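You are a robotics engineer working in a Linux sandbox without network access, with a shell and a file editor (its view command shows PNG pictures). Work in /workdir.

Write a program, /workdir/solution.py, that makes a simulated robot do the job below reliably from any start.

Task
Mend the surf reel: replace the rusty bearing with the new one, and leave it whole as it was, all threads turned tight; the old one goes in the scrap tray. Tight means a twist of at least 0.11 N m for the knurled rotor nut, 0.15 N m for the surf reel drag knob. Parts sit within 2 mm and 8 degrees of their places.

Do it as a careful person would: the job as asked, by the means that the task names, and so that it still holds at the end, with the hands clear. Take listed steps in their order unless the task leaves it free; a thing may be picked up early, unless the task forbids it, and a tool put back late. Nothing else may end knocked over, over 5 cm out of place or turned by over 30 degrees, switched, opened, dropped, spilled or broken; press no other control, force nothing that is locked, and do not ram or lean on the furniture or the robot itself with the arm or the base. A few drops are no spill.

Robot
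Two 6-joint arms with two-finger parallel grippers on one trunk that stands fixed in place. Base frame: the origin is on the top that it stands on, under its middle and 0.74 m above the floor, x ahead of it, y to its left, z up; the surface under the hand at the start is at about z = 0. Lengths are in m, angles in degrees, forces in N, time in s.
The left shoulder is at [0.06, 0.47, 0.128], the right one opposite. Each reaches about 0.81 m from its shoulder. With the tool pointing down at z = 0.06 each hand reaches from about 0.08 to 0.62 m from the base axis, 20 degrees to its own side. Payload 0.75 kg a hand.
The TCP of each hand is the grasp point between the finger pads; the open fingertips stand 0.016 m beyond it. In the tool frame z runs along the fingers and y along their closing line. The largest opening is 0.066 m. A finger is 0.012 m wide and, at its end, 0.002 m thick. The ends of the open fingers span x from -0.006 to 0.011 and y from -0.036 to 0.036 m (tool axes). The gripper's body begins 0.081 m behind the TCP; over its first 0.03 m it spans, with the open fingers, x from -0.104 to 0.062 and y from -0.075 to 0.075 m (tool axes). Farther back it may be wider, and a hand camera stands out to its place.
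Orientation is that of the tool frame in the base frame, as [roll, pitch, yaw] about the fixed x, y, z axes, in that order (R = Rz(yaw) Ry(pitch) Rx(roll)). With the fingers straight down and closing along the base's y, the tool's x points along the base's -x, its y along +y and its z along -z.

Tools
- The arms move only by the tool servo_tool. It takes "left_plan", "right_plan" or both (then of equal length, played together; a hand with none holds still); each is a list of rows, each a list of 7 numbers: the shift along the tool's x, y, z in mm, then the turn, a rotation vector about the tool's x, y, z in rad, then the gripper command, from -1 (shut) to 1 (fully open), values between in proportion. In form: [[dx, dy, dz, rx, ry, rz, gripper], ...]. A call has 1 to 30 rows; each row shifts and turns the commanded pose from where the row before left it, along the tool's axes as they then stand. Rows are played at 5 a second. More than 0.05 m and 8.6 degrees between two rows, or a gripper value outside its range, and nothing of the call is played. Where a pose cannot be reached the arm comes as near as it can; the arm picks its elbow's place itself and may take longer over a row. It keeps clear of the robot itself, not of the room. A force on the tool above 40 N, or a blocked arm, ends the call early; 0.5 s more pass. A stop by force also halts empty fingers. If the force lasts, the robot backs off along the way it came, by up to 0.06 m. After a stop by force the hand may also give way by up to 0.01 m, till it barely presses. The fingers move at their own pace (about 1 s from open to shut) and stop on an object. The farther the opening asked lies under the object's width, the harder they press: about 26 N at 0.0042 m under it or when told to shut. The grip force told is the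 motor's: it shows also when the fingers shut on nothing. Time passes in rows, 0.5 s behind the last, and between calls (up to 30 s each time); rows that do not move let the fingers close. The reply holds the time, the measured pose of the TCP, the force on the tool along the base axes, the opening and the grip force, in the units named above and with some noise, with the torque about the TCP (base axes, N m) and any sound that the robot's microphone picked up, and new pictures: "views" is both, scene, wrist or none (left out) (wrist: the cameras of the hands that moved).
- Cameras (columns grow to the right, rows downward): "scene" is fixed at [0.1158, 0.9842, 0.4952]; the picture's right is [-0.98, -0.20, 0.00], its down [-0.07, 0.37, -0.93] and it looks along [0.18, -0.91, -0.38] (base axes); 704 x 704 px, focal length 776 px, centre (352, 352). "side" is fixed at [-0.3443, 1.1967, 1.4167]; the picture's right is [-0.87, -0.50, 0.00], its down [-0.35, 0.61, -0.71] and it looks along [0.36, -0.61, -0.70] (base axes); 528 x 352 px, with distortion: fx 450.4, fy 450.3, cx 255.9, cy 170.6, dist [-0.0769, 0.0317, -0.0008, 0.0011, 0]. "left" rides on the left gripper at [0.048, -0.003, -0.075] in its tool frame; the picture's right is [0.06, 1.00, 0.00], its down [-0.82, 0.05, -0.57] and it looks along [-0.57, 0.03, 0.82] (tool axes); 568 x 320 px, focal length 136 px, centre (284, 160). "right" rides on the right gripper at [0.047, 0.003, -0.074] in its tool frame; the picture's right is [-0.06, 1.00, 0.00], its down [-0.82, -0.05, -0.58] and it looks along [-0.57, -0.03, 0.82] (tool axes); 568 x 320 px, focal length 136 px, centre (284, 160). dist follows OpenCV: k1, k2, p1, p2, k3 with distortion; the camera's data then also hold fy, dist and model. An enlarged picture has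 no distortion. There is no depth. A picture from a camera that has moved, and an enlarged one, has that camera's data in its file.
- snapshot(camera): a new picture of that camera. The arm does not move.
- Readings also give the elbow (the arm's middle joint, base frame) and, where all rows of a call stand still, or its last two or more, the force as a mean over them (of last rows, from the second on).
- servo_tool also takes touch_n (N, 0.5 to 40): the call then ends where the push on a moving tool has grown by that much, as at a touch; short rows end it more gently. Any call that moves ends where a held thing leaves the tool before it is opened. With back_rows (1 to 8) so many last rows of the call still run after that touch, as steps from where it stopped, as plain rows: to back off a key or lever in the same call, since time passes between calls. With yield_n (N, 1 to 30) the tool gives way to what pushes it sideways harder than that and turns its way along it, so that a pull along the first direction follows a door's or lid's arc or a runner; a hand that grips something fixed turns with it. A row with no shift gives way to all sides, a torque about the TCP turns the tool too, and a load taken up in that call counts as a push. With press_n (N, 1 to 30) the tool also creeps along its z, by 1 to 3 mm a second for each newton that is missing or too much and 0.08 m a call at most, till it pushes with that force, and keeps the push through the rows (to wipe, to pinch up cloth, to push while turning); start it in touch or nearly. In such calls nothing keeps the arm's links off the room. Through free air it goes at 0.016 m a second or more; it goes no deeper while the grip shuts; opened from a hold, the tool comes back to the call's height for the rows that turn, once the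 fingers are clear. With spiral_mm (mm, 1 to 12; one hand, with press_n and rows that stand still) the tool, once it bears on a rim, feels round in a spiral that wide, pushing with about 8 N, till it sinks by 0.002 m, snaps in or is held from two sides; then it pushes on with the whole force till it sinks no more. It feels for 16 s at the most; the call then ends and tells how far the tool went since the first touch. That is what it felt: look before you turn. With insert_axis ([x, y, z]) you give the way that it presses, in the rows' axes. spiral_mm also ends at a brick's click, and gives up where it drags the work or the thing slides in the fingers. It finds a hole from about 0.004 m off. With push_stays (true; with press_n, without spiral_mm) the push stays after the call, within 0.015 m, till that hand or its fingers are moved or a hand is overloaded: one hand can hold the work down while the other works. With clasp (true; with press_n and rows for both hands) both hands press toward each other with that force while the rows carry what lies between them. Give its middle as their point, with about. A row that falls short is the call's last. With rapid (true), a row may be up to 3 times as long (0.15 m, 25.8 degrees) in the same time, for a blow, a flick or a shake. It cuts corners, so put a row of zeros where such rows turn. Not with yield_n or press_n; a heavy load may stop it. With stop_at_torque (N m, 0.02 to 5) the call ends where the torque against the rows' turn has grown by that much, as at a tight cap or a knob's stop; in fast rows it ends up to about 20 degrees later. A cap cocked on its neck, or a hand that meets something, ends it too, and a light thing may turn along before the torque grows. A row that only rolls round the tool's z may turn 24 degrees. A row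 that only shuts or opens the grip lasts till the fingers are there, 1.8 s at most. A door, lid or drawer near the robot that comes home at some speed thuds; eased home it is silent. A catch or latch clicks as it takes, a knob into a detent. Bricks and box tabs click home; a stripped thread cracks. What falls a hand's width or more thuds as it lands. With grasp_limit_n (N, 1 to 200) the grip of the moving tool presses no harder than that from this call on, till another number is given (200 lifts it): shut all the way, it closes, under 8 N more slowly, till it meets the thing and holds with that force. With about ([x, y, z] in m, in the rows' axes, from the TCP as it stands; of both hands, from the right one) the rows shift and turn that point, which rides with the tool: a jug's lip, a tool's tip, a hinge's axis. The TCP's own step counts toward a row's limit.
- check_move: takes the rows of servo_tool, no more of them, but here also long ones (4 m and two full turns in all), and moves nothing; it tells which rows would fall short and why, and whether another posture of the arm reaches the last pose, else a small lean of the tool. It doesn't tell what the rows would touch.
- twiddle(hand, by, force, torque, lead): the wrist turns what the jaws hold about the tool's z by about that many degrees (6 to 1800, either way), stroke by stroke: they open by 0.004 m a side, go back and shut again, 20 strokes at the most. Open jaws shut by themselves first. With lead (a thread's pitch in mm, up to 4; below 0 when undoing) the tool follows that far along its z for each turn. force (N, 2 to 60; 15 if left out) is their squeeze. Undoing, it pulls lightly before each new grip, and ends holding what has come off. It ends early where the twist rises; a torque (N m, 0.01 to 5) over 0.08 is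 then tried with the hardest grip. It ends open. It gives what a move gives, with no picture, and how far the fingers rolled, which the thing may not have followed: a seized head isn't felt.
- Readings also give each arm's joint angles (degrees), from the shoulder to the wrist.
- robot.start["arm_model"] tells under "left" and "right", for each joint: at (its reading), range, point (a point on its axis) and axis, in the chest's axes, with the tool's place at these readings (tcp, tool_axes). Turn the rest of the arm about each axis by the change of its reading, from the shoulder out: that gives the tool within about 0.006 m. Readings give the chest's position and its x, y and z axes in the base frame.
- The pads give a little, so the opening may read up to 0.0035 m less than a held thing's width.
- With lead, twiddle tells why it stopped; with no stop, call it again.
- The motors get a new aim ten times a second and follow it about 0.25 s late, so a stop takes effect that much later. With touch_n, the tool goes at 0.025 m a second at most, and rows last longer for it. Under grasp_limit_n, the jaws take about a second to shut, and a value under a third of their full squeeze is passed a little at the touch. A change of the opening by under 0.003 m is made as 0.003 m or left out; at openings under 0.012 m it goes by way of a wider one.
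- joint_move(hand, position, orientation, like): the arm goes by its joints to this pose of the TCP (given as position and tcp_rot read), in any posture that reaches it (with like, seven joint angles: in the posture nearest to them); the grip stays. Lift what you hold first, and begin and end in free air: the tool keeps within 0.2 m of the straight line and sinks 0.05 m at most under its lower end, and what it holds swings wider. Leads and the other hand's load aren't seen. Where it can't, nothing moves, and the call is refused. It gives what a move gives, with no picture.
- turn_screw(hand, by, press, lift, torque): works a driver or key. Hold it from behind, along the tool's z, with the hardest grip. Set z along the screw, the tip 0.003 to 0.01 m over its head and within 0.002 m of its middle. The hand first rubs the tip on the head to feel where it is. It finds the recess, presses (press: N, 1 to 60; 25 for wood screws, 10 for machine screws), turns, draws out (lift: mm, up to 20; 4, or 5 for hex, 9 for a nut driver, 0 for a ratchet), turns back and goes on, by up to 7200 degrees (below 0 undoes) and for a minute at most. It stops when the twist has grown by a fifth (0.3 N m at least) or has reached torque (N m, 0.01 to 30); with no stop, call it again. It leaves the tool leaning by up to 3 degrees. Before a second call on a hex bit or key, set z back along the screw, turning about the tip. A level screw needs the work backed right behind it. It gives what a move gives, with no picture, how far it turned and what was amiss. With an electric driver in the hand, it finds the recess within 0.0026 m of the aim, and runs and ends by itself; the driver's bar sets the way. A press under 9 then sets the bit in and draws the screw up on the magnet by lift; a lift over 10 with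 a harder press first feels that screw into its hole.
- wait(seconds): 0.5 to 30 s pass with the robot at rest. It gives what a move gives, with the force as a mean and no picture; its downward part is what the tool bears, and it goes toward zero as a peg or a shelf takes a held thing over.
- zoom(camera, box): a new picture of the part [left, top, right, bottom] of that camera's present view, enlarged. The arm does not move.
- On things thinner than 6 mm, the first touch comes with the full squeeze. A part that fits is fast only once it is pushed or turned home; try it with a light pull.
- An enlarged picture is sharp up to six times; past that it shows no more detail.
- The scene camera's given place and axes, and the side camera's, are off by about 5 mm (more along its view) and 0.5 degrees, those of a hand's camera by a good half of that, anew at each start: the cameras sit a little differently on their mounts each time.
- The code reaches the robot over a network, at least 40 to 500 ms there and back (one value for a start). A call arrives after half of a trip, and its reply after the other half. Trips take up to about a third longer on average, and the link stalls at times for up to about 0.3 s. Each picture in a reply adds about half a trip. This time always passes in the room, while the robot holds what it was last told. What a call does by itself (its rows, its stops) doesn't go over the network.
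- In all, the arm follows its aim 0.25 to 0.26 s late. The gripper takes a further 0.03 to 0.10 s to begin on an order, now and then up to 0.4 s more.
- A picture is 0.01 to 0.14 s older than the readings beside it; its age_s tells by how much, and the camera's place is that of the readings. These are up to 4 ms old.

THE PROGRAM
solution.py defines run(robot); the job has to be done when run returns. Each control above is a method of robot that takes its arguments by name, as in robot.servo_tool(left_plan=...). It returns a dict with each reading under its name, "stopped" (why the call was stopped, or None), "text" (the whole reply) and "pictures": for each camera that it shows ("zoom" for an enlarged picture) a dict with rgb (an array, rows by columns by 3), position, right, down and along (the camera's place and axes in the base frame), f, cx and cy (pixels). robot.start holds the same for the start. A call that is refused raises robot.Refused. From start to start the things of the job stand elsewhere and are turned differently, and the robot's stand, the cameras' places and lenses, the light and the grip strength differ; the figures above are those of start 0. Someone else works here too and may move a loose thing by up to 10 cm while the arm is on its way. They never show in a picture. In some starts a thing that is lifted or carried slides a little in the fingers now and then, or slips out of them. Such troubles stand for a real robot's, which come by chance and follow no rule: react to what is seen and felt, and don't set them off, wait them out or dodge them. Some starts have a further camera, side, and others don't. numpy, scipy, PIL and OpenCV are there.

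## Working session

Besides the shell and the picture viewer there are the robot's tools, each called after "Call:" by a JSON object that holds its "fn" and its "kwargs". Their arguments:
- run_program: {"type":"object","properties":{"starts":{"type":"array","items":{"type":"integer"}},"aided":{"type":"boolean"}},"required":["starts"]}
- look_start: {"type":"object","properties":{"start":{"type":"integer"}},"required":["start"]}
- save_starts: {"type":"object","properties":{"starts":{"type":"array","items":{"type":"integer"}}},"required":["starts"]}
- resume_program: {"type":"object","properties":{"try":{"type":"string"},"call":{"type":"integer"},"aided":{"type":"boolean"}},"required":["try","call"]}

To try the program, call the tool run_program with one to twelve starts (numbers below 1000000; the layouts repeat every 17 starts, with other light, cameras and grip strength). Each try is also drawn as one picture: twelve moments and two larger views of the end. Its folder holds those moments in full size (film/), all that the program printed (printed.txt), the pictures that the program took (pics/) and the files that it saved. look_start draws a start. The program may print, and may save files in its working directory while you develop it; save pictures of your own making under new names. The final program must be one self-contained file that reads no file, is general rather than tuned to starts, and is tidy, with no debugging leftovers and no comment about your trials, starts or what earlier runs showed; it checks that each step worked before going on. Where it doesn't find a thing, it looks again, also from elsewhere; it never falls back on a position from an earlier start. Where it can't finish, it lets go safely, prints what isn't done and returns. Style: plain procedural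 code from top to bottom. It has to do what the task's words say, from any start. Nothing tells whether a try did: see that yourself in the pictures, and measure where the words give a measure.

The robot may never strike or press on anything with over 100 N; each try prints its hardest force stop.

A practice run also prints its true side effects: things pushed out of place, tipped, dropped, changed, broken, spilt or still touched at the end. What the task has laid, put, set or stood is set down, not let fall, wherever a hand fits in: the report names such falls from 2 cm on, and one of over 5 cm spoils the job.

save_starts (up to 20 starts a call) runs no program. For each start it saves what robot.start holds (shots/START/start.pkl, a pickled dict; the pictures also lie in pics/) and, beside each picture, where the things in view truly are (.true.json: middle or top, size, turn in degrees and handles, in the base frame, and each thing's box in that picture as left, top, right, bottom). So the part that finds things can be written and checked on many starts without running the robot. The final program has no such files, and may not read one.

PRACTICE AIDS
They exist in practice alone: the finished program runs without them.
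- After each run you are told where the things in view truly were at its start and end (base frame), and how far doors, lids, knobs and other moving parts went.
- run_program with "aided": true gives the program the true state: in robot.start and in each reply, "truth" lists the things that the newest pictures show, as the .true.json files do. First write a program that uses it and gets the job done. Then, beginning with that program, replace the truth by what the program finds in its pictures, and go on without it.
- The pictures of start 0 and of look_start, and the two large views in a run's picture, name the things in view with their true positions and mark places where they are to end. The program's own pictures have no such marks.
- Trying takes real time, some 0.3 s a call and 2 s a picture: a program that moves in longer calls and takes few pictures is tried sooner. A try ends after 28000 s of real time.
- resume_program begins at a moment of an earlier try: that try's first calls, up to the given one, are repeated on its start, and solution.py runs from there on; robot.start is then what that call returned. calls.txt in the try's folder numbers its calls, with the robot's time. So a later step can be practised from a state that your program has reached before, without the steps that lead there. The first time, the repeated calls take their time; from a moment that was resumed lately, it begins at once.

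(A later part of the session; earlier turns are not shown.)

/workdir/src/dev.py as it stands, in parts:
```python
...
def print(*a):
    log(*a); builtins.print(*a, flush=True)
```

```bash
cd /workdir && cat src/h_work.py
```

```text
# ---------------------------------------------------------------- handling

WRIST_END = 165    # degrees
FLAT = 12 * MM     # parts lower than this are taken with the fingertips on the table


def shut(hand, part, place):
    """Grip the part that stands at the place."""
    set_width(hand, 0)
    show('shut on ' + part.name, hand)  # DEV
    if abs(hand.width - part.width) > 2 * MM:
        set_width(hand, part.opening)
        raise Setback('the fingers did not close on the ' + part.name)
    hand.load, hand.hold = part, inverse(tool_pose(hand)) @ frame(place, downward(tool_yaw(hand)))


def let_go(hand):
    part, hand.load = hand.load, None
    set_width(hand, part.opening)


def rise(hand, height, stride=8 * MM):
    pose = tool_pose(hand)
    if height > pose[2, 3]:
        move(hand, shifted(pose, (height - pose[2, 3]) * UP), stride)


def foot_of(hand):
    return carry(tool_pose(hand), hand.hold[:3, 3])


def fitting_yaw(part, yaw):
    return yaw if part.yaw is None else yaw + wrapped(part.yaw - yaw, 180)


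def plan_pick(job, part, taker):
    """A hand that can take the part from the table, upright if it can be done, and its plan."""
    other = job.left if taker is job.right else job.right
    for hand, leans in ((taker, (0,)), (other, (0,)), (taker, LEANS), (other, LEANS)):
        plan = plan_grip(job, hand, part, part.place, leans)
        if plan:
            return (hand, *plan)
    return None


def make_room(job, part, place):
    """Move the nearest other part away from a place where the hands need room for this one."""
    for other in sorted(vars(job.parts).values(), key=lambda other: np.linalg.norm(other.place - place)):
        if (other is not part and other.state == 'table' and not in_tray(job, other.place)
                and np.linalg.norm(other.place - place) < 0.12 + other.radius and plan_pick(job, other, job.worker)):
            persist(job, shift_aside, other)
            return
    raise GiveUp('the hands have no room for the ' + part.name)


def shift_aside(job, part):
    pick_up(job, part, job.worker)
    put_aside(job, part, job.worker)


def pick_up(job, part, taker):
    """Take a part from the table."""
    for _ in range(5):
        plan = plan_pick(job, part, taker)
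        if plan:
            break
        part.stray = True
        make_room(job, part, part.place)
    else:
        raise GiveUp('there is no room round the ' + part.name)
    hand, pose, yaw, lean = plan
    log('PICK', part.name, hand.name, part.place, yaw, lean, room_for(job, hand, part, pose))  # DEV
    employ(job, hand)
    set_width(hand, part.opening)
    travel(job, hand, hover(part, pose))
    settle(hand, hover(part, pose), 2 * MM, 3 * MM, 1.2)
    if not inspect(job, hand, part, grid_round(part.place, 15 * MM, 1.5 * MM, np.array([-4, 0, 4]) * MM)):
        part.state = 'lost'
        raise Setback('the %s is not where it was' % part.name)
    pose = grip_pose(part, part.place, fitting_yaw(part, yaw), lean)
    if abs(fitting_yaw(part, yaw) - yaw) > 20 or room_for(job, hand, part, pose) < 3 * MM:
        raise Setback('the %s has to be taken another way' % part.name)
    settle(hand, hover(part, pose), 1.2 * MM, 4 * MM, 1.2)
    near = shifted(pose, 4.5 * MM * UP) if part.height < FLAT else pose
    move(hand, near, 6 * MM)
    settle(hand, near, 0.6 * MM, 1.2 * MM, 1)
    if part.height < FLAT:
        slide(hand, shifted(pose, -9 * MM * UP))
        relax(hand)
        part.place = np.r_[part.place[:2], carry(tool_pose(hand), [[-1.5 * MM, 0, TOUCH], [8.3 * MM, 0, TOUCH]])[:, 2].min()]
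    shut(hand, part, part.place)
    part.state, part.leaning = 'held', bool(lean)
    part.facing = None if part.yaw is None else part.yaw - tool_yaw(hand)
    rise(hand, tool_pose(hand)[2, 3] + 10 * MM, 5 * MM)


def set_down(job, part, spot, pose):
    """Lower the held part till it stands, let go and see that it stays."""
    hand, above = job.active, shifted(pose, 22 * MM * UP)
    log('SET DOWN', part.name, hand.name, spot)  # DEV
    travel(job, hand, above)
    settle(hand, above, 2 * MM, 3 * MM, 1)
    landed = not slide(hand, shifted(pose, -14 * MM * UP), 2 * MM)
    relax(hand)
    if not landed or foot_of(hand)[2] > spot[2] + 13 * MM:
        job.to_clutter = np.minimum(job.to_clutter, np.linalg.norm(MAP - spot, axis=-1) - part.radius)
        raise Setback('the %s did not come to stand on the table' % part.name)
    part.state, part.place, part.stray = 'table', np.r_[foot_of(hand)[:2], spot[2]], False
    part.yaw = None if part.yaw is None else tool_yaw(hand) + part.facing
    let_go(hand)
    move(hand, hover(part, tool_pose(hand)), 7 * MM)
    if not inspect(job, hand, part, grid_round(part.place, 12 * MM, 1.5 * MM, np.array([-4, 0, 4]) * MM)):
        part.state = 'lost'
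        raise Setback('the %s did not stay where it was put' % part.name)


def put_aside(job, part, taker):
    """Set the held part down where the taker can get it; failing that, anywhere, and clear a place between the hands."""
    hand = job.active
    found = free_spot(job, hand, part, taker)
    if found:
        set_down(job, part, *found)
    elif hand is taker:
        raise GiveUp('there is no room on the table for the ' + part.name)
    else:
        put_aside(job, part, hand)
        make_room(job, part, job.axis if job.handover is None else job.handover)


def take_upright(job, part, taker):
    """Get the part into the taker's hand, handing it over by way of the table if need be."""
    for _ in range(3):
        if part.state == 'table':
            pick_up(job, part, taker)
        if job.active is taker and not part.leaning:
            return
        put_aside(job, part, taker)
    raise Setback('the %s cannot be taken upright' % part.name)


# ---------------------------------------------------------------- work at the shaft

def thread_foot(part):
    return part.seat + np.clip(part.thread - part.wound, 0, part.thread) / 360 * part.pitch


def grip_on_shaft(job, part):
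    """Look at the part on the shaft and take hold of it."""
    hand = job.worker
    employ(job, hand)
    set_width(hand, part.opening)
    if not look_at_shaft(job, part):
        part.state = 'lost'
        raise Setback('the %s is not on the shaft' % part.name)
    if part.first_height is None:
        part.first_height = part.place[2]
        if part not in (job.parts.washer, job.parts.spool):
            job.axis_marks.append(part.place * [1, 1, 0])
            job.axis = np.mean(job.axis_marks, 0)
        if part is job.parts.old:
            job.parts.new.first_height = part.first_height
    height = part.place[2] - part.first_height + part.seat
    part.place = job.axis + (thread_foot(part) if abs(height - thread_foot(part)) < 3 * MM else height) * UP
    pose = grip_pose(part, part.place, fitting_yaw(part, working_yaw(job, hand)))
    move(hand, shifted(pose, (min(LOOKOUT, pose[2, 3] + part.height + 4 * MM - part.hold) - pose[2, 3]) * UP), 10 * MM)
    settle(hand, shifted(pose, (tool_pose(hand)[2, 3] - pose[2, 3]) * UP), 1 * MM, 3 * MM, 1)
    move(hand, shifted(pose, 1 * MM * UP), 5 * MM)
    settle(hand, pose, 0.6 * MM, 0.8 * MM, tries=6)
    shut(hand, part, part.place)
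    part.facing = None if part.yaw is None else part.yaw - tool_yaw(hand)


def turn_part(hand, part, degrees, **options):
    """Turn the held part along its thread; False if the twist ended it early."""
    before, start = thread_foot(part), wrist_angle(hand)
    part.wound += degrees
    sink, part.wound = before - thread_foot(part), part.wound - degrees
    whole = roll(hand, degrees, sink, **options)
    part.wound += wrist_angle(hand) - start
    return whole


def grip_anew(job, part, sense):
    """Open, wind the wrist back against the sense of the turning, and shut again."""
    hand, period = job.worker, 10 if part.yaw is None else 180
    let_go(hand)
    back = (WRIST_END + 2 + sense * wrist_angle(hand)) // period * period
    if back > 0:
        roll(hand, -sense * back)
    part.place = job.axis + thread_foot(part) * UP
    settle(hand, grip_pose(part, part.place, tool_yaw(hand)), 1.2 * MM, 1.5 * MM, 1.2, 10)
    shut(hand, part, part.place)


def comes_free(hand):
    """A light pull tells whether the part is off its thread."""
    before, sent, way = tool_pose(hand), hand.sent, hand.way
    slide(hand, shifted(before, 12 * MM * UP), 2 * MM, 7, 7 * MM)
    show('tug %.1f' % ((tool_pose(hand)[2, 3] - before[2, 3]) / MM), hand)  # DEV
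    if tool_pose(hand)[2, 3] - before[2, 3] > 3.5 * MM:
        return True
    hand.way = way
    command(hand, [sent])
    return False


def unscrew(job, part):
    hand = job.worker
    while not (part.wound < 0 and comes_free(hand)):
        if part.wound < -1100:
            part.wound = 0
            raise Setback('the %s does not come off its thread' % part.name)
        if wrist_angle(hand) < 60 - WRIST_END:
            grip_anew(job, part, -1)
        turn_part(hand, part, -WRIST_END - wrist_angle(hand))
        show('unscrew %.0f' % part.wound, hand)  # DEV
    part.wound = 0


def lift_off(job, part):
    """Take the part off the shaft."""
    hand = job.worker
    grip_on_shaft(job, part)
    if part.thread:
        unscrew(job, part)
    if part in (job.parts.old, job.parts.new):
        clear = shifted(tool_pose(hand), max(part.gate + 5 * MM - foot_of(hand)[2], 4 * MM) * UP)
        if not slide(hand, clear, 2.5 * MM, 15, 15 * MM, wiggle=23):
            raise Setback('the %s is stuck' % part.name)
    for _ in range(3):
        rise(hand, tool_pose(hand)[2, 3] + SHAFT_TOP + 12 * MM - foot_of(hand)[2], 5 * MM)
        if foot_of(hand)[2] > SHAFT_TOP + 5 * MM:
            part.state, part.leaning, part.misfit = 'held', False, False
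            return
    raise Setback('the %s does not come off the shaft' % part.name)


def measure_hold(hand, part):
    """See how the part sits in the fingers."""
    view = look(hand, around(part, foot_of(hand), 8 * MM) if part.radius < 0.04 else foot_of(hand) + part.face[1] * UP + 0.032 * circle(8))
    if part.width < part.radius:    # the fingers hide all but the near rim, which tells little of its height
        seen = measure(view, part, foot_of(hand) + np.outer(np.arange(-8, 8, 0.5) * MM, view.tool[:3, 0]), 1 * MM, None, 0.14)
    else:
        places = grid_round(foot_of(hand), 6 * MM, 1 * MM, np.arange(-6, 5, 2) * MM)
        seen = measure(view, part, places, 2 * MM, view.tool[:3, 1], 0.3)
    if seen is None or abs(seen.tilt) > 4.5:
        raise Setback('the %s sits askew in the fingers' % part.name)
    foot = carry(inverse(view.tool), seen.place)
    log('hold', part.name, (foot / MM).round(1), 'expected', (hand.hold[:3, 3] / MM).round(1), 'tilt', round(seen.tilt, 1))  # DEV
    if abs(foot[0] - part.ahead) > 4 * MM:
        raise Setback('the %s has slid in the fingers' % part.name)
    hand.hold = frame(foot)


def goes_on(job, part):
    """Whether the part that has been lowered on what it fits on has gone over it; a thread is started."""
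    hand = job.worker
    depth = part.gate - foot_of(hand)[2]
    log('gate', part.name, (foot_of(hand) - job.axis) / MM)  # DEV
    if part.thread and depth > (-1.5 if part is job.parts.knob else 2) * MM:
        relax(hand)
        part.state, part.wound = 'reel', 0
        turn_part(hand, part, min(120, WRIST_END - wrist_angle(hand)), stop_at_torque=0.2)
        if depth < 2 * MM and comes_free(hand):
            part.state = 'held'
        return part.state == 'reel'
    if part is job.parts.new and -1 * MM < depth < 2 * MM:
        slide(hand, shifted(tool_pose(hand), -7 * MM * UP), 1.5 * MM, 8, wiggle=23)
    return foot_of(hand)[2] < part.gate - 2 * MM


def thread_on(job, part):
    """Put the held part over the shaft and lower it as far as it goes without screwing."""
    hand = job.worker
    yaw = job.bail - part.facing if part is job.parts.rotor else working_yaw(job, hand)

    def over_axis(height, offset=0.0):
        return frame(job.axis + offset + height * UP, downward(yaw)) @ frame(-hand.hold[:3, 3])

    travel(job, hand, over_axis(SHAFT_TOP + 15 * MM))
    measure_hold(hand, part)
    settle(hand, over_axis(SHAFT_TOP + 7 * MM), 0.8 * MM)
    if part.gate < SHAFT_TOP and not slide(hand, over_axis(part.gate + 5 * MM), 4 * MM, 7, 6 * MM):
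        raise Setback('the %s does not go over the shaft' % part.name)
    for offset in np.r_[np.zeros((2, 3)), 1 * MM * circle(4), 1.8 * MM * circle(6)]:
        above = over_axis(part.gate + 3.5 * MM, offset)
        if settle(hand, above, 0.35 * MM, 2 * MM, tries=10) or settle(hand, above, 0.7 * MM, 2 * MM, 1.2):
            log('above', part.name, offset / MM, (foot_of(hand) - job.axis) / MM)  # DEV
            dip(hand, foot_of(hand)[2] - part.gate + 6 * MM)
            if goes_on(job, part):
                break
            relax(hand)
        rise(hand, over_axis(part.gate + 6 * MM)[2, 3], 3 * MM)
        move(hand, over_axis(part.gate + 6 * MM, offset), 3 * MM)
        measure_hold(hand, part)
    else:
        raise Setback('the %s does not go on' % part.name)
    part.state = 'reel'
    if not part.thread:
        down = shifted(tool_pose(hand), (part.seat - 6 * MM - foot_of(hand)[2]) * UP)
        if part is job.parts.new:
            slide(hand, down, 2.5 * MM, 8, 6 * MM, wiggle=23)
        else:
            slide(hand, down, 2.5 * MM, 6)
        part.place = foot_of(hand)
        relax(hand)
        let_go(hand)
    log('down', part.name, (foot_of(hand) - job.axis) / MM)  # DEV


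def press_home(job, part):
    """Press the bearing down on its seat with both fingertips."""
    hand = job.worker
    rise(hand, part.place[2] + part.height + TIP + 10 * MM)
    set_width(hand, 17 * MM)

    def tips_at(height):
        return frame(job.axis + height * UP, downward(working_yaw(job, hand))) @ frame([-PAD_MIDDLE, 0, -TIP])

    travel(job, hand, tips_at(part.place[2] + part.height + 6 * MM))
    settle(hand, tips_at(part.place[2] + part.height + 5 * MM), 0.6 * MM)
    slide(hand, tips_at(part.seat + part.height - 12 * MM), 2 * MM, 14, 9 * MM)
    part.place = job.axis + (tool_pose(hand)[2, 3] - TOUCH - part.height) * UP
    log('pressed', part.place / MM)  # DEV
    relax(hand)
    rise(hand, LOOKOUT)
    set_width(hand, part.opening)


def twist_felt(hand, rests):
    """The twist about the shaft: just after a turn, or the mean of what stays over some rests."""
    twists = [] if rests else [hand.reply[hand.name + '_ft_torque'][2]]
    for _ in range(rests):
        play(hand, still(hand))
        twists.append(hand.reply[hand.name + '_ft_torque'][2])
    log('      twists', twists)  # DEV
    return np.mean(twists)


def screw_on(job, part):
    """Run the part down its thread, then tighten it step by step, feeling the twist beyond the wrist's own drag."""
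    hand, drags, strained, wary = job.worker, [0.04], 0, 0
    if hand.load is None:
        grip_on_shaft(job, part)
    else:
        grip_anew(job, part, 1)
    while part.wound < part.thread + 720:
        if wrist_angle(hand) > WRIST_END - 15:
            grip_anew(job, part, 1)
        free_run = min(WRIST_END - wrist_angle(hand), part.thread - 150 - part.wound)
        if wary <= 0 and free_run > 15:
            if turn_part(hand, part, free_run, stop_at_torque=0.16):
                drags.append(twist_felt(hand, 2))
                show('screw %.0f' % part.wound, hand)  # DEV
                continue
            wary = 20
        step = 3.5 if wary > 0 else 12
        turn_part(hand, part, step)
        twist, wary = twist_felt(hand, 0) - np.median(drags), wary - step
        if twist > 0.06:
            twist = twist_felt(hand, 3) - np.median(drags)
        log('   tighten %.0f: %.3f' % (part.wound, twist), 'drag %.3f' % np.median(drags), 'z %.1f' % (tool_pose(hand)[2, 3] / MM))  # DEV
        if twist > 0.05:
            strained, wary = strained + step, 16
        if twist > part.tight * (1.4 if strained < 100 else 1.15):
            let_go(hand)
            return
    part.misfit = True
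    raise Setback('the %s does not get tight' % part.name)


def check_seated(job, part):
    if not look_at_shaft(job, part):
        part.state = 'lost'
        raise Setback('the %s is not on the shaft' % part.name)
    part.misfit = abs(part.place[2] - part.first_height) > (3 if part.radius < 25 * MM else 2) * MM
    log('SEATED', part.name, (part.place - job.axis) / MM, part.first_height / MM, part.yaw, part.wound)  # DEV
    if part.misfit:
        raise Setback('the %s does not sit as it did' % part.name)


# ---------------------------------------------------------------- the job

def take_off(job, part):
    if part.state == 'reel':
        lift_off(job, part)
    if part.state == 'held':
        put_aside(job, part, job.worker)


def scrap(job, part):
    """Take the part off the reel and lay it in the scrap tray."""
    if part.state == 'reel':
        lift_off(job, part)
    for _ in range(3):
        if part.state == 'table' and in_tray(job, part.place):
            return
        nearer = min((job.right, job.left), key=lambda hand: np.linalg.norm(job.tray[:3, 3] - hand.pivots[1]))
        if part.state == 'table':
            pick_up(job, part, nearer)
        hand = job.active
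        plan = plan_release(job, hand, part, job.tray[:3, 3] + TRAY_FLOOR * UP, (0, -15, 15), 6 * MM)
        if plan:
            job.tray = search(job, hand, job.tray[:3, 3], tray_in, 'scrap tray')
            plan = plan_release(job, hand, part, job.tray[:3, 3] + TRAY_FLOOR * UP, (0, -15, 15), 6 * MM)
        if plan:
            set_down(job, part, job.tray[:3, 3] + TRAY_FLOOR * UP, plan[0])
            job.tray = search(job, hand, job.tray[:3, 3], tray_in, 'scrap tray')
        else:
            put_aside(job, part, nearer)
    raise Setback('the %s is not in the tray' % part.name)


def put_on(job, part):
    if part.state == 'reel' and part.misfit:
        take_off(job, part)
    if part.state != 'reel':
        take_upright(job, part, job.worker)
        thread_on(job, part)
    if part.thread:
        screw_on(job, part)
    if part is job.parts.new:
        press_home(job, part)
    rise(job.worker, LOOKOUT)
    check_seated(job, part)


def note_bail(job, part):
    """See how the rotor stands before the nut can take it round."""
    if not look_at_shaft(job, part):
        raise Setback('the bail is not to be seen')
    job.bail = part.yaw


def square_up(job, part):
    """Turn the rotor so that its bail stands as it did."""
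    for _ in range(4):
        check_seated(job, part)
        if abs(wrapped(part.yaw - job.bail)) < 3.5:
            return
        grip_on_shaft(job, part)
        roll(job.worker, wrapped(part.yaw - job.bail))
        relax(job.worker)
        let_go(job.worker)
        rise(job.worker, LOOKOUT)
    raise Setback('the bail does not stand as it did')


def clear_hand(job):
    """After a setback: leave on the reel what is on the reel, set down what is held, and lift the hand."""
    hand, part = job.active, job.active.load
    if part and not holding(hand):
        part.state, part.place = 'lost', foot_of(hand)
    if part and part.state != 'held':
        hand.load = None
        relax(hand)
        set_width(hand, part.opening)
    withdraw(hand, TRAVEL)
    if hand.load:
        put_aside(job, part, job.worker)


def persist(job, step, *part):
    for attempt in range(8):
        try:
            if attempt:
                clear_hand(job)
            if part and part[0].state == 'lost':
                whereabouts(job, *part)
            return step(job, *part)
        except Setback as setback:
            print('Trying again:', setback)
    raise GiveUp('it went wrong too often')


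def run(robot):
    dev_start(robot)  # DEV
    job = new_job(robot)
    parts = job.parts
    steps = ([('find the reel', find_reel), ('look round', survey)]
             + [('take off the ' + part.name, take_off, part) for part in (parts.knob, parts.spool, parts.washer)]
             + [('look at the bail', note_bail, parts.rotor)]
             + [('take off the ' + part.name, take_off, part) for part in (parts.nut, parts.rotor)]
             + [('scrap the rusty bearing', scrap, parts.old)]
             + [('put on the ' + part.name, put_on, part) for part in (parts.new, parts.rotor, parts.nut)]
             + [('square up the rotor', square_up, parts.rotor)]
             + [('put on the ' + part.name, put_on, part) for part in (parts.washer, parts.spool, parts.knob)])
    try:
        while steps:
            dev_step(job, steps[0][0])  # DEV
            persist(job, *steps[0][1:])
            steps.pop(0)
        print('The reel is mended.')
    except GiveUp as reason:
        print('Giving up: %s. Not done: %s.' % (reason, ', '.join(step[0] for step in steps)))
    dev_step(job, 'end')  # DEV
    for _ in range(3):
        try:
            clear_hand(job)
            park(job, job.active)
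            return
        except (Setback, GiveUp) as reason:
            print('While clearing the hand:', reason)
```

```bash
cd /workdir && cat src/d_stand.py src/dev.py x.py fake.py lib.py mk.sh lg.sh
```

```text
# ---------------------------------------------------------------- the stand

PLATE = np.array([[-43.7, -45.1], [146.7, -45.1], [146.7, 45.1], [-43.7, 45.1]]) * MM    # the shaft stands at the origin
PLATE_TOP = 7.1 * MM
SCREWS = np.array([[x, y, 9] for x in (-34.7, 137.7) for y in (-36.1, 36.1)]) * MM
OFFSET_SPREAD, TCP_SPREAD = np.radians([2.0, 1.0, 1.0, 3.0, 3.0, 4.0]), 5 * MM


def plate_outline(eye):
    edges = [ring_edge(screw, 4.35 * MM, 12, -1, BLUE) for screw in SCREWS]
    for start, end in zip(PLATE, np.roll(PLATE, -1, 0)):
        along = np.r_[end - start, 0] / np.linalg.norm(end - start)
        outward = np.cross(along, UP)
        start = np.r_[start, 0 if (eye[:2] - start) @ outward[:2] > 0 else PLATE_TOP]
        lengths = np.arange(3 * MM, np.linalg.norm(end - start[:2]) - 2 * MM, 4.5 * MM)
        edges.append(edge(start + np.outer(lengths, along), along, outward, RED - BLUE))
    return np.vstack(edges)


def reel_top_outline():
    return np.vstack([ring_edge(163.5 * MM * UP, 28.93 * MM, 40, -1, BLUE), ring_edge(165 * MM * UP, 23.65 * MM, 40, 1, BLUE),
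                      ring_edge(167.7 * MM * UP, 16.1 * MM, 30, -1, BLUE)])


def match_plate(view, middle, yaws):
    """Pose of the plate in the plan view of a camera whose tilt is not yet known."""
    rgb, points = plan_view(view, np.r_[middle[:2], PLATE_TOP], 0.22, 2 * MM)
    wood = np.nan_to_num(np.clip((woodiness(rgb) - 0.16) / 0.06, -1, 1)).astype(np.float32)
    ticks = np.arange(-82, 83) * 2 * MM
    grid = np.stack(np.meshgrid(ticks, ticks, indexing='ij'), -1)
    best = (-np.inf, None)
    for yaw in yaws:
        outside = (np.abs(grid @ yawed(yaw)[:2, :2] - PLATE.mean(0)) - np.ptp(PLATE, axis=0) / 2).max(-1)
        pattern = (np.clip(outside / (2 * MM), -1, 1) * (np.abs(outside) < 12 * MM)).astype(np.float32)
        scores = cv2.matchTemplate(wood, pattern, cv2.TM_CCORR) / np.abs(pattern).sum()
        row, column = np.unravel_index(scores.argmax(), scores.shape)
        if scores.max() > best[0]:
            best = scores.max(), frame(points[row + 82, column + 82] * [1, 1, 0], yawed(yaw))
    log('plate match', round(float(best[0]), 2), best[1][:2, 3], heading(best[1][:3, 0]))  # DEV
    return best[1]


def fit_stand(view, camera, tops, reaches, spread):
    """The camera's pose in the stand's frame, and whether the stand is seen well from there."""
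    plate = plate_outline(camera[:3, 3])
    outline = np.vstack([plate] + tops)
    step, good, _ = fit_outline(view, outline, lambda s: nudged(camera, s), [spread] * 3 + [4 * spread] * 3, reaches)
    draw(view, outline, nudged(camera, step), good, 'stand')  # DEV
    log('stand fit', view.n, good[:48].sum(), good[48:len(plate)].sum(), good[len(plate):].sum(), (step[:3] / MM).round(1), np.degrees(step[3:]).round(2))  # DEV
    return nudged(camera, step), good[:len(plate)].sum() >= 45 and good[len(plate):].sum() >= 40 * len(tops)


def stand_box(stand, top):
    return carry(stand, np.r_[np.c_[PLATE, np.zeros(4)], top * UP + 0.03 * circle(8)])


def first_sight(hand, rough, yaws, tops):
    """A view of the stand and the camera's pose in the stand's frame, from a rough place alone."""
    view = look(hand, stand_box(rough, 0.165), 22)
    camera = inverse(match_plate(view, rough[:3, 3], yaws)) @ view.pose
    for reaches in ((10, 8, 6, 4, 3, 3), (6, 4, 3, 3), (6, 4, 3, 3)):
        camera, seen = fit_stand(view, camera, [], reaches, 40 * MM)
    if seen and tops:
        camera, seen = fit_stand(view, camera, tops, (8, 6, 4, 3, 3), 20 * MM)
    return view, camera if seen else None


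def place_stand(hand, view, camera):
    """The stand's pose in the base frame that explains the view with the least errors of the readings."""
    read = forward(hand, view.joints)[0]
    seen = read @ hand.mount @ inverse(camera)
    values = np.r_[np.zeros(6), seen[:2, 3], np.radians(heading(seen[:3, 0]))]
    for _ in range(4):
        stand = frame([*values[6:8], 0], turned(values[8] * UP))
        wanted = stand @ camera @ inverse(hand.mount)
        pose, jacobian, _ = forward(hand, view.joints + values[:6])
        slide = np.c_[np.eye(6)[:, :2], np.r_[np.cross(UP, wanted[:3, 3] - stand[:3, 3]), UP]]
        weight = 1 / np.array([2 * MM] * 3 + [0.002] * 3)
        rows = np.r_[np.c_[jacobian, -slide] * weight[:, None], np.eye(9)[:6] / OFFSET_SPREAD[:, None],
                     np.c_[jacobian[:3], np.zeros((3, 3))] / TCP_SPREAD]
        misses = np.r_[gap(pose, wanted) * weight, -values[:6] / OFFSET_SPREAD, gap(pose, read)[:3] / TCP_SPREAD]
        values += np.linalg.lstsq(rows, misses, rcond=None)[0]
    return frame([*values[6:8], 0], turned(values[8] * UP))


def adopt(hand, view, camera):
    """Correct the hand's joint offsets so that the view's camera has this pose in the base frame."""
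    joints = solve(hand, camera @ inverse(hand.mount), view.joints + hand.offsets)
    if joints is None:
        return False
    hand.offsets, hand.located = joints - view.joints, True
    view.pose, view.tool = camera, camera @ inverse(hand.mount)
    return True


def locate(hand, stand):
    """Correct the hand's pose by a close look at the whole reel on its stand."""
    view, tops = look(hand, stand_box(stand, 0.165)), reel_top_outline()
    camera = inverse(stand) @ view.pose
    shifts = grid_round(np.zeros(3), 9 * MM, 1 * MM, np.arange(-4, 5, 2) * MM)
    scores = contrast(view, tops, project(view, tops[:, :3] - shifts[:, None], camera), edge_pixels(view, tops, camera)[1], 3)
    camera, seen = fit_stand(view, shifted(camera, shifts[scores.argmax()]), [tops], (12, 8, 5, 3, 3), 10 * MM)
    return seen and adopt(hand, view, stand @ camera)


# DEV helpers
import pickle, os
np.set_printoptions(precision=4, suppress=True, linewidth=170)
DEV = SimpleNamespace(n=0, robot=None, clock=0, views=[])
def log(*a):
    print(*a, flush=True)
def keep(hand, view):
    DEV.n += 1; view.n = DEV.n
    if DEV.robot is not None:
        os.makedirs('views', exist_ok=True)
        d = dict(view.__dict__); d['rgb'] = np.round(view.rgb).clip(0, 255).astype(np.uint8); d.update(hand=hand.name, width=hand.width, mount=hand.mount, offsets=hand.offsets)
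        pickle.dump(d, open('views/%03d.pkl' % DEV.n, 'wb'))
    return view
def draw(view, outline, camera, good, tag):
    im = np.ascontiguousarray(view.rgb[:, :, ::-1]).clip(0, 255).astype(np.uint8)
    for u, g in zip(project(view, outline[:, :3], camera), good):
        if np.abs(u).max() < 5000: cv2.circle(im, tuple(int(k) for k in u * 16), 12, (0, 255, 0) if g else (0, 0, 255), -1, cv2.LINE_AA, 4)
    os.makedirs('fits', exist_ok=True); cv2.imwrite('fits/%03d_%s.jpg' % (getattr(view, 'n', 0), tag), im)
def truth(reply, name):
    T = reply['truth']; T = T['things'] if isinstance(T, dict) else T
    return next((t for t in T if t['name'] == name), None)
def show(tag, hand):
    r = hand.reply; h = hand.name; T = tool_pose(hand)
    log(tag, 't', r['clock'], 'p', (T[:3, 3] / MM).round(1), 'tilt', np.degrees(T[:2, 2]).round(1), 'yaw', round(heading(T[:3, 1]) - 90, 1), 'F', r[h + '_wrist_force'], 'T', r[h + '_ft_torque'], 'w', r[h + '_grip_width'], r[h + '_finger_force'], r['stopped'] or '', extra(r))
def extra(r):
    return [l for l in r['text'].split('\n') if not l.startswith(('left_', 'right_', 'clock', 'chest', 'left joints', 'right joints'))]
def save_state(name, **k):
    def strip(v):
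        return SimpleNamespace(**{a: b for a, b in v.__dict__.items() if a not in ('robot', 'reply')}) if hasattr(v, 'robot') else v
    pickle.dump({a: strip(b) for a, b in k.items()}, open(name + '.pkl', 'wb'))
def load_state(robot, path):
    d = pickle.load(open('/workdir/runs/' + path + '.pkl', 'rb'))
    for v in d.values():
        if hasattr(v, 'told_mount'):
            v.robot = robot; note(v, robot.start)
    return d
def scene_zoom(robot, point, half=0.06, camera='scene'):
    c = DEV.scene; d = np.array(point) - c['position']; z = d @ c['along']
    u, v, k = c['cx'] + c['f'] * (d @ c['right']) / z, c['cy'] + c['f'] * (d @ c['down']) / z, c['f'] * half / z
    return robot.zoom(camera='scene', box=[int(max(0, u - k)), int(max(0, v - k)), int(min(704, u + k)), int(min(704, v + k))])


def tr(robot,stand,names,z=.17,half=.04):
    zz=scene_zoom(robot,carry(stand,[0,0,z]),half)
    for n in names:
        t=truth(zz,n); log('   ',n,t and (t['centre'],t['size'],t['yaw'],t['tilt'],t['foot_top_z']))
    return zz
def resume(robot,path,start):
    DEV.robot=robot; DEV.scene=pickle.load(open('/workdir/shots/%d/start.pkl'%start,'rb'))['pictures']['scene']
    d=load_state(robot,path)
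    for v in d.values():
        if hasattr(v,'told_mount') and not hasattr(v,'first_picture'): v.first_picture=pickle.load(open('/workdir/shots/%d/start.pkl'%start,'rb'))['pictures'][v.name]
    return d
def go(h,g,stride=.035,**k):
    move(h,g,stride); settle(h,g,**k)
def alltruth(zz):
    for t in zz['truth']:
        if t.get('centre') and t['centre'][1]<.5: log('     T',t['name'],t.get('centre'),t.get('size'),t.get('yaw'),t.get('tilt'),t.get('foot_top_z'))
def roll0(h,deg,rise=0,step=24,**o):
    n=int(np.ceil(abs(deg)/step))
    return play(h,[[0,0,-rise/MM/n,0,0,np.radians(deg/n),h.grip]]*n,**o)
def putdown0(h,spot,z,width,yaw=0):
    go(h,frame(spot+[0,0,.23],downward(yaw)),across=2*MM,height=4*MM)
    go(h,frame(spot+[0,0,z+.012],downward(yaw)),across=1*MM)
    for dz in (.006,.003,.001,-.001,-.003,-.005):
        move(h,frame(spot+[0,0,z+dz],downward(yaw)),.004,rest=2); show('down',h)
        if h.reply[h.name+'_wrist_force'][2]>5: break
    set_width(h,width); move(h,frame(spot+[0,0,z+.03],downward(yaw)),.01); look(h,spot+.03*circle(8))
    go(h,frame(spot+[0,0,.23],downward(yaw)),across=2*MM,height=4*MM)
def dev_start(robot):
    import time
    DEV.robot = robot; DEV.scene = robot.start['pictures']['scene']; DEV.t0 = time.time()
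def dev_step(job, name):
    import time
    h = job.active
    log('=== %s   t=%.0f real=%.0f view=%d' % (name, max(job.left.reply['clock'], job.right.reply['clock']), time.time() - DEV.t0, DEV.n))
    if 'truth' in h.robot.start and job.stand is not None:
        for t in h.robot.snapshot(camera=h.name).get('truth', []):
            if t.get('centre') and t['centre'][1] < .5 and t['name'] != 'leaflet': log('     T', t['name'], t['centre'], t.get('yaw'), t.get('tilt'))
import builtins
_out = open('log.txt', 'w')
def log(*a):
    builtins.print(*a, file=_out, flush=True)
def print(*a):
    log(*a); builtins.print(*a, flush=True)
def pose_line(t):
    return ' '.join(str(t.get(k)) for k in ('name','centre','size','yaw','tilt','foot_top_z'))
def run(robot):
    dev_start(robot)
    job = new_job(robot); P = job.parts
    rng = np.random.default_rng(int(abs(robot.start['pictures']['scene']['position'][0]) * 1e6))
    persist(job, find_reel); persist(job, survey)
    h = job.worker; sg = 1 if h.name == 'left' else -1
    spots = [np.array([x, sg * y, 0]) for x, y in ((.2,.3),(.45,.3),(.33,.22),(.22,.42),(.48,.44),(.35,.38),(.33,.3))]
    names = ['surf reel drag knob','surf reel spool','red shim washer','knurled rotor nut','reel rotor','rusty bearing']
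    got = []
    for part, spot, name in zip((P.knob,P.spool,P.washer,P.nut,P.rotor,P.old), spots, names):
        try:
            persist(job, lambda j, p: p.state == 'reel' and lift_off(j, p), part)
            if part.state == 'held':
                yaw = rng.uniform(0, 180)
                travel(job, h, frame(spot + TRAVEL * UP, downward(yaw)))
                a = rng.uniform(0, 2 * np.pi); tilt = rng.uniform(25, 70)
                z = rng.uniform(.14, .22)
                R = turned(np.radians(tilt) * np.array([np.cos(a), np.sin(a), 0])) @ downward(yaw)
                for k in (1, .6, .3):
                    try:
                        R = turned(k * np.radians(tilt) * np.array([np.cos(a), np.sin(a), 0])) @ downward(yaw)
                        move(h, frame(spot + z * UP, R)); break
                    except Setback as e: log('lean', e)
                h.load = None; set_width(h, FULL_WIDTH); play(h, still(h, 8))
                move(h, frame(spot + TRAVEL * UP, downward(yaw)))
        except (Setback, GiveUp) as e:
            log('trouble', e); h.load = None; set_width(h, FULL_WIDTH)
        part.state = 'gone'
        t = truth(robot.snapshot(camera=h.name), name) or truth(robot.snapshot(camera='scene'), name)
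        if not t: log('DROP', name, None); continue
        c = np.array(t['centre']); ns = []
        try:
            for z, turn in ((TRAVEL, 0), (.13, 0), (.11, 100)):
                eye = viewpoint(h, c, z)
                if np.linalg.norm((eye - job.axis)[:2]) < .17: eye[2] = TRAVEL
                travel(job, h, frame(eye, downward(heading(eye - h.pivots[1]) + turn)))
                look(h, c + (.14 if z == TRAVEL else part.radius + .03) * circle(8)); ns.append(DEV.n)
            t = truth(robot.snapshot(camera=h.name), name) or t
        except Setback as e: log('trouble', e)
        log('DROP', pose_line(t), ns); got.append((part.name, t, ns))
    pickle.dump(got, open('got.pkl', 'wb'))
exec(open('/workdir/lib.py').read())
import json
class R: pass
def fake(k):
    r=R(); r.start=pickle.load(open('/workdir/shots/%d/start.pkl'%k,'rb'))
    job=new_job(r); T={}
    for f in glob.glob('/workdir/shots/%d/pics/*.true.json'%k):
        d=json.load(open(f)); d=d['things'] if isinstance(d,dict) else d
        for t in d: T[t['name']]=t
    L=[(.24,.02,.229,-.115),(.29,-.18,.482,-.169),(.24,.02,.253,-.124),(.29,-.08,.354,-.172),(.29,-.08,.34,.004),(.24,.02,.367,-.12),(.29,-.08,.116,-.021),(.29,.02,.425,-.065),(.19,-.08,.172,-.167),(.29,.02,.3,-.123),(.19,-.08,.177,-.246),(.29,-.03,.225,-.113),(.24,-.08,.192,-.004),(.24,-.08,.235,.001),(.19,.02,.11,-.193),(.19,.02,.196,-.172),(.19,-.03,.122,-.27)][k]
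    job.stand=frame([L[0],L[1],0]); job.axis=job.stand[:3,3]; job.worker=job.left if L[1]>0 else job.right; job.active=job.worker
    job.tray=frame([L[0],L[1]+.19,0],yawed(90))
    for p in vars(job.parts).values(): p.place=job.axis+p.seat*UP
    job.parts.new.state='table'; job.parts.new.place=np.array([L[2],L[3],0])
    lf=T.get('leaflet') or dict(centre=[.53,L[1]+.29,.13],yaw=-90); c=lf['centre']
    tall=distance_to(block(frame([c[0],c[1],0],yawed(lf['yaw'])),(.21,.096)),MAP)<=0
    tall|=(MAP[...,1]<-.6)|(MAP[...,0]>.68)
    job.to_tall=distances(tall)
    known=np.min([distance_to(o,MAP) for o in obstacles(job)],0)<.01
    job.to_clutter=distances(tall|known|in_tray(job,MAP)); job.leaf=c
    return job
# offline access to the library
import glob
for f in ['src/a_base.py','src/dev.py']+sorted(glob.glob('/workdir/src/[b-y]_*.py')):
    exec(compile(open('/workdir/'+f if not f.startswith('/') else f).read(),f,'exec'))
def loadview(p):
    d=pickle.load(open(p,'rb')); d['rgb']=d['rgb'].astype(np.float32); return SimpleNamespace(**d)
def picview(p):
    return SimpleNamespace(rgb=np.asarray(p['rgb'],np.float32),pose=camera_pose(p),f=p['f'],centre=np.array([p['cx'],p['cy']])-.5)
def bgr(v,s=1):
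    return cv2.resize(np.ascontiguousarray(np.clip(np.nan_to_num(v[:,:,::-1]),0,255).astype(np.uint8)),None,fx=s,fy=s,interpolation=cv2.INTER_CUBIC)
def V(run,n): return loadview('/workdir/runs/%s/views/%03d.pkl'%(run,n))
def log(*a): builtins.print(*a)
print=builtins.print
#!/bin/bash
# usage: mk.sh main.py
cd /workdir; cat src/a_base.py src/dev.py src/[b-y]_*.py $1 > solution.py; python3 -m py_compile solution.py
#!/bin/bash
# short log of a run
grep -v "slide z\|^settled\|twists\|^     T\|^shut on\|^unscrew\|^screw\|tighten\|^bail\|^tray\|^tug\|^     step\|stand fit\|plate match" runs/$1/log.txt | cut -c1-${2:-150}
```

```bash
cd /workdir && ls runs | tail -50 | tr '\n' ' '; echo; for d in runs/03[5-9]* runs/040*; do f=$d/log.txt; [ -f $f ] || f=$d/printed.txt; if grep -q "slipped\|left the tool\|leaves" $f 2>/dev/null; then echo "## $d"; grep -n "Trying again\|Giving up\|mended" $f | cut -c1-160; fi; done
```

```text
034_start0 034_start11 034_start14 034_start16 034_start3 034_start8 035_start0 035_start16 035_start8 036_start0 036_start8 037_start0 037_start1 037_start11 037_start14 037_start2 037_start4 037_start5 038_start14 039_start0 039_start1 039_start11 039_start14 039_start2 039_start4 039_start5 039_start6 039_start7 039_start9 040_start0 040_start10 040_start12 040_start13 040_start14 040_start15 040_start16 040_start3 040_start5 040_start7 040_start8 041_start1 041_start11 041_start12 041_start18 041_start20 041_start21 041_start23 041_start3 041_start4 041_start6 
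## runs/035_start8
212:Trying again: stopped in row 4 (right hand): the held thing left the tool; the commanded pose is now the measured one
## runs/039_start1
104:Trying again: stopped in row 3 (right hand): the held thing left the tool; the commanded pose is now the measured one
190:Giving up: the spool is not to be found. Not done: take off the spool, take off the shim washer, take off the rotor nut, take off the rotor, scrap the rusty
## runs/039_start5
129:Trying again: stopped in row 7 (left hand): the held thing left the tool; the commanded pose is now the measured one
258:Giving up: there is no room on the table for the new bearing. Not done: put on the new bearing, put on the rotor, put on the rotor nut, square up the rotor,
## runs/040_start0
155:Trying again: stopped in row 11 (left hand): the held thing left the tool; the commanded pose is now the measured one
713:Giving up: the hands have no room for the drag knob. Not done: put on the drag knob.
## runs/040_start10
199:Trying again: stopped in row 6 (right hand): the held thing left the tool; the commanded pose is now the measured one
289:Giving up: the rotor nut is not to be found. Not done: take off the rotor nut, take off the rotor, scrap the rusty bearing, put on the new bearing, put on t
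## runs/040_start14
288:Trying again: the rusty bearing is stuck
352:Trying again: stopped in row 13 (right hand): the arm was blocked; the commanded pose is now the measured one
356:Trying again: the new bearing is not where it was
515:Trying again: the rotor sits askew in the fingers
749:Trying again: stopped in row 7 (right hand): the held thing left the tool; the commanded pose is now the measured one
803:Trying again: the spool is not where it was
1047:The reel is mended.
## runs/040_start8
190:Trying again: stopped in row 25 (right hand): the held thing left the tool; the commanded pose is now the measured one
209:Trying again: stopped in row 5 (right hand): the held thing left the tool; the commanded pose is now the measured one
256:Trying again: the rusty bearing did not come to stand on the table
388:Trying again: the rotor has to be taken another way
726:Trying again: stopped in row 6 (right hand): the held thing left the tool; the commanded pose is now the measured one
731:Trying again: the drag knob has to be taken another way
732:Giving up: the hands have no room for the drag knob. Not done: put on the drag knob.
```

```bash
cd /workdir && python3 -c "
import pickle
for r,n,t,ns in pickle.load(open('drops.pkl','rb')):
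    print(r,n,t['centre'],t['size'],t['yaw'],t['tilt'],ns)
"
```

```text
041_start1 drag knob [0.03, -0.338, 0.009] [0.039, 0.039, 0.018] -34.0 0 [24, 25, 26]
041_start1 spool [0.403, -0.413, 0.024] [0.059, 0.059, 0.048] 122.0 180 [28, 29, 30]
041_start1 shim washer [0.364, -0.233, 0.006] [0.019, 0.019, 0.004] -177.0 153 [32, 33, 34]
041_start1 rotor nut [0.219, -0.383, 0.005] [0.025, 0.025, 0.01] 36.0 180 [36, 37, 38]
041_start1 rotor [0.404, -0.505, 0.038] [0.094, 0.079, 0.064] 102.0 93 [41, 42, 43]
041_start1 rusty bearing [0.271, -0.375, 0.005] [0.024, 0.024, 0.009] 28.0 0 [45, 46, 47]
041_start11 drag knob [0.075, -0.032, 0.01] [0.039, 0.039, 0.018] 116.0 147 [41, 42, 43]
041_start11 spool [0.612, -0.152, 0.024] [0.059, 0.059, 0.048] -52.0 180 [45, 46, 47]
041_start11 shim washer [0.31, -0.283, 0.002] [0.019, 0.019, 0.004] -121.0 0 [49, 50, 51]
041_start11 rotor nut [0.187, -0.056, 0.013] [0.025, 0.025, 0.01] 100.0 90 [54, 55, 56]
041_start11 rotor [0.455, -0.467, 0.032] [0.094, 0.079, 0.064] -75.0 0 [59, 60, 61]
041_start12 drag knob [0.28, -0.373, 0.009] [0.039, 0.039, 0.018] 135.0 0 [15, 16, 17]
041_start12 spool [0.38, -0.394, 0.024] [0.059, 0.059, 0.048] -37.0 180 [19, 20, 21]
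041_start12 rotor nut [0.273, -0.446, 0.005] [0.025, 0.025, 0.01] 95.0 180 [24, 25, 26]
041_start12 rotor [0.495, -0.558, 0.032] [0.094, 0.079, 0.064] -94.0 0 [29, 30, 31]
041_start12 rusty bearing [0.268, -0.529, 0.005] [0.024, 0.024, 0.009] -125.0 0 [33, 34, 35]
041_start18 drag knob [0.293, -0.266, 0.009] [0.039, 0.039, 0.018] 156.0 0 [26, 27, 28]
041_start18 spool [0.367, -0.291, 0.024] [0.059, 0.059, 0.048] -145.0 180 [30, 31, 32]
041_start20 drag knob [0.206, -0.27, 0.009] [0.039, 0.039, 0.018] -79.0 0 [16, 17, 18]
041_start20 spool [0.345, -0.135, 0.03] [0.059, 0.059, 0.048] 96.0 166 [20, 21, 22]
041_start20 shim washer [0.298, -0.281, 0.002] [0.019, 0.019, 0.004] 141.0 180 [24, 25, 26]
041_start20 rotor nut [0.242, -0.468, 0.005] [0.025, 0.025, 0.01] -47.0 180 [28, 29, 30]
041_start20 rotor [0.489, -0.479, 0.032] [0.094, 0.079, 0.064] -10.0 0 [33, 34, 35]
041_start20 rusty bearing [0.426, -0.429, 0.005] [0.024, 0.024, 0.009] -55.0 0 [37, 38, 39]
041_start21 drag knob [0.194, -0.305, 0.009] [0.039, 0.039, 0.018] -26.0 180 [15, 16, 17]
041_start21 spool [0.457, -0.285, 0.03] [0.059, 0.059, 0.048] -153.0 92 [19, 20, 21]
041_start21 rotor nut [0.247, -0.45, 0.005] [0.025, 0.025, 0.01] 94.0 180 [24, 25, 26]
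041_start21 rusty bearing [0.192, -0.444, 0.005] [0.024, 0.024, 0.009] -160.0 0 [30, 31, 32]
041_start23 drag knob [0.133, -0.373, 0.018] [0.039, 0.039, 0.018] 68.0 109 [17, 18, 19]
041_start23 spool [0.433, -0.131, 0.029] [0.059, 0.059, 0.048] 159.0 169 [21, 22, 23]
041_start23 shim washer [0.232, -0.139, 0.002] [0.019, 0.019, 0.004] -82.0 0 [25, 26, 27]
041_start23 rotor nut [0.042, -0.044, 0.013] [0.025, 0.025, 0.01] -48.0 90 [29, 30, 31]
041_start23 rotor [0.586, -0.569, 0.032] [0.094, 0.079, 0.064] -74.0 0 [34, 35, 36]
041_start23 rusty bearing [0.359, -0.389, 0.005] [0.024, 0.024, 0.009] 118.0 0 [38, 39, 40]
041_start3 drag knob [0.206, -0.335, 0.009] [0.039, 0.039, 0.018] -60.0 180 [16, 17, 18]
041_start3 spool [0.658, -0.449, 0.024] [0.059, 0.059, 0.048] 156.0 180 [20, 21, 22]
041_start3 shim washer [0.32, -0.237, 0.002] [0.019, 0.019, 0.004] -146.0 0 [24, 25, 26]
041_start3 rotor nut [0.241, -0.426, 0.005] [0.025, 0.025, 0.01] 134.0 0 [28, 29, 30]
041_start3 rotor [0.48, -0.41, 0.038] [0.094, 0.079, 0.064] 98.0 93 [33, 34, 35]
041_start4 drag knob [0.292, -0.504, 0.01] [0.039, 0.039, 0.018] 133.0 147 [15, 16, 17]
041_start4 spool [0.489, -0.281, 0.03] [0.059, 0.059, 0.048] -158.0 92 [19, 20, 21]
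041_start4 shim washer [0.33, -0.241, 0.01] [0.019, 0.019, 0.004] -146.0 90 [23, 24, 25]
041_start4 rotor nut [0.344, -0.358, 0.005] [0.025, 0.025, 0.01] -76.0 180 [27, 28, 29]
041_start4 rotor [0.567, -0.494, 0.038] [0.094, 0.079, 0.064] -172.0 93 [32, 33, 34]
041_start4 rusty bearing [0.421, -0.412, 0.005] [0.024, 0.024, 0.009] 89.0 180 [36, 37, 38]
041_start6 drag knob [0.054, -0.268, 0.01] [0.039, 0.039, 0.018] -48.0 147 [17, 18, 19]
041_start6 spool [0.353, -0.174, 0.024] [0.059, 0.059, 0.048] -109.0 180 [21, 22, 23]
041_start6 shim washer [0.304, -0.162, 0.002] [0.019, 0.019, 0.004] 28.0 0 [25, 26, 27]
041_start6 rotor nut [0.312, -0.445, 0.005] [0.025, 0.025, 0.01] 109.0 0 [29, 30, 31]
041_start6 rotor [0.353, -0.448, 0.037] [0.094, 0.079, 0.064] 173.0 93 [34, 35, 36]
041_start6 rusty bearing [0.286, -0.327, 0.005] [0.024, 0.024, 0.009] -167.0 180 [38, 39, 40]
```

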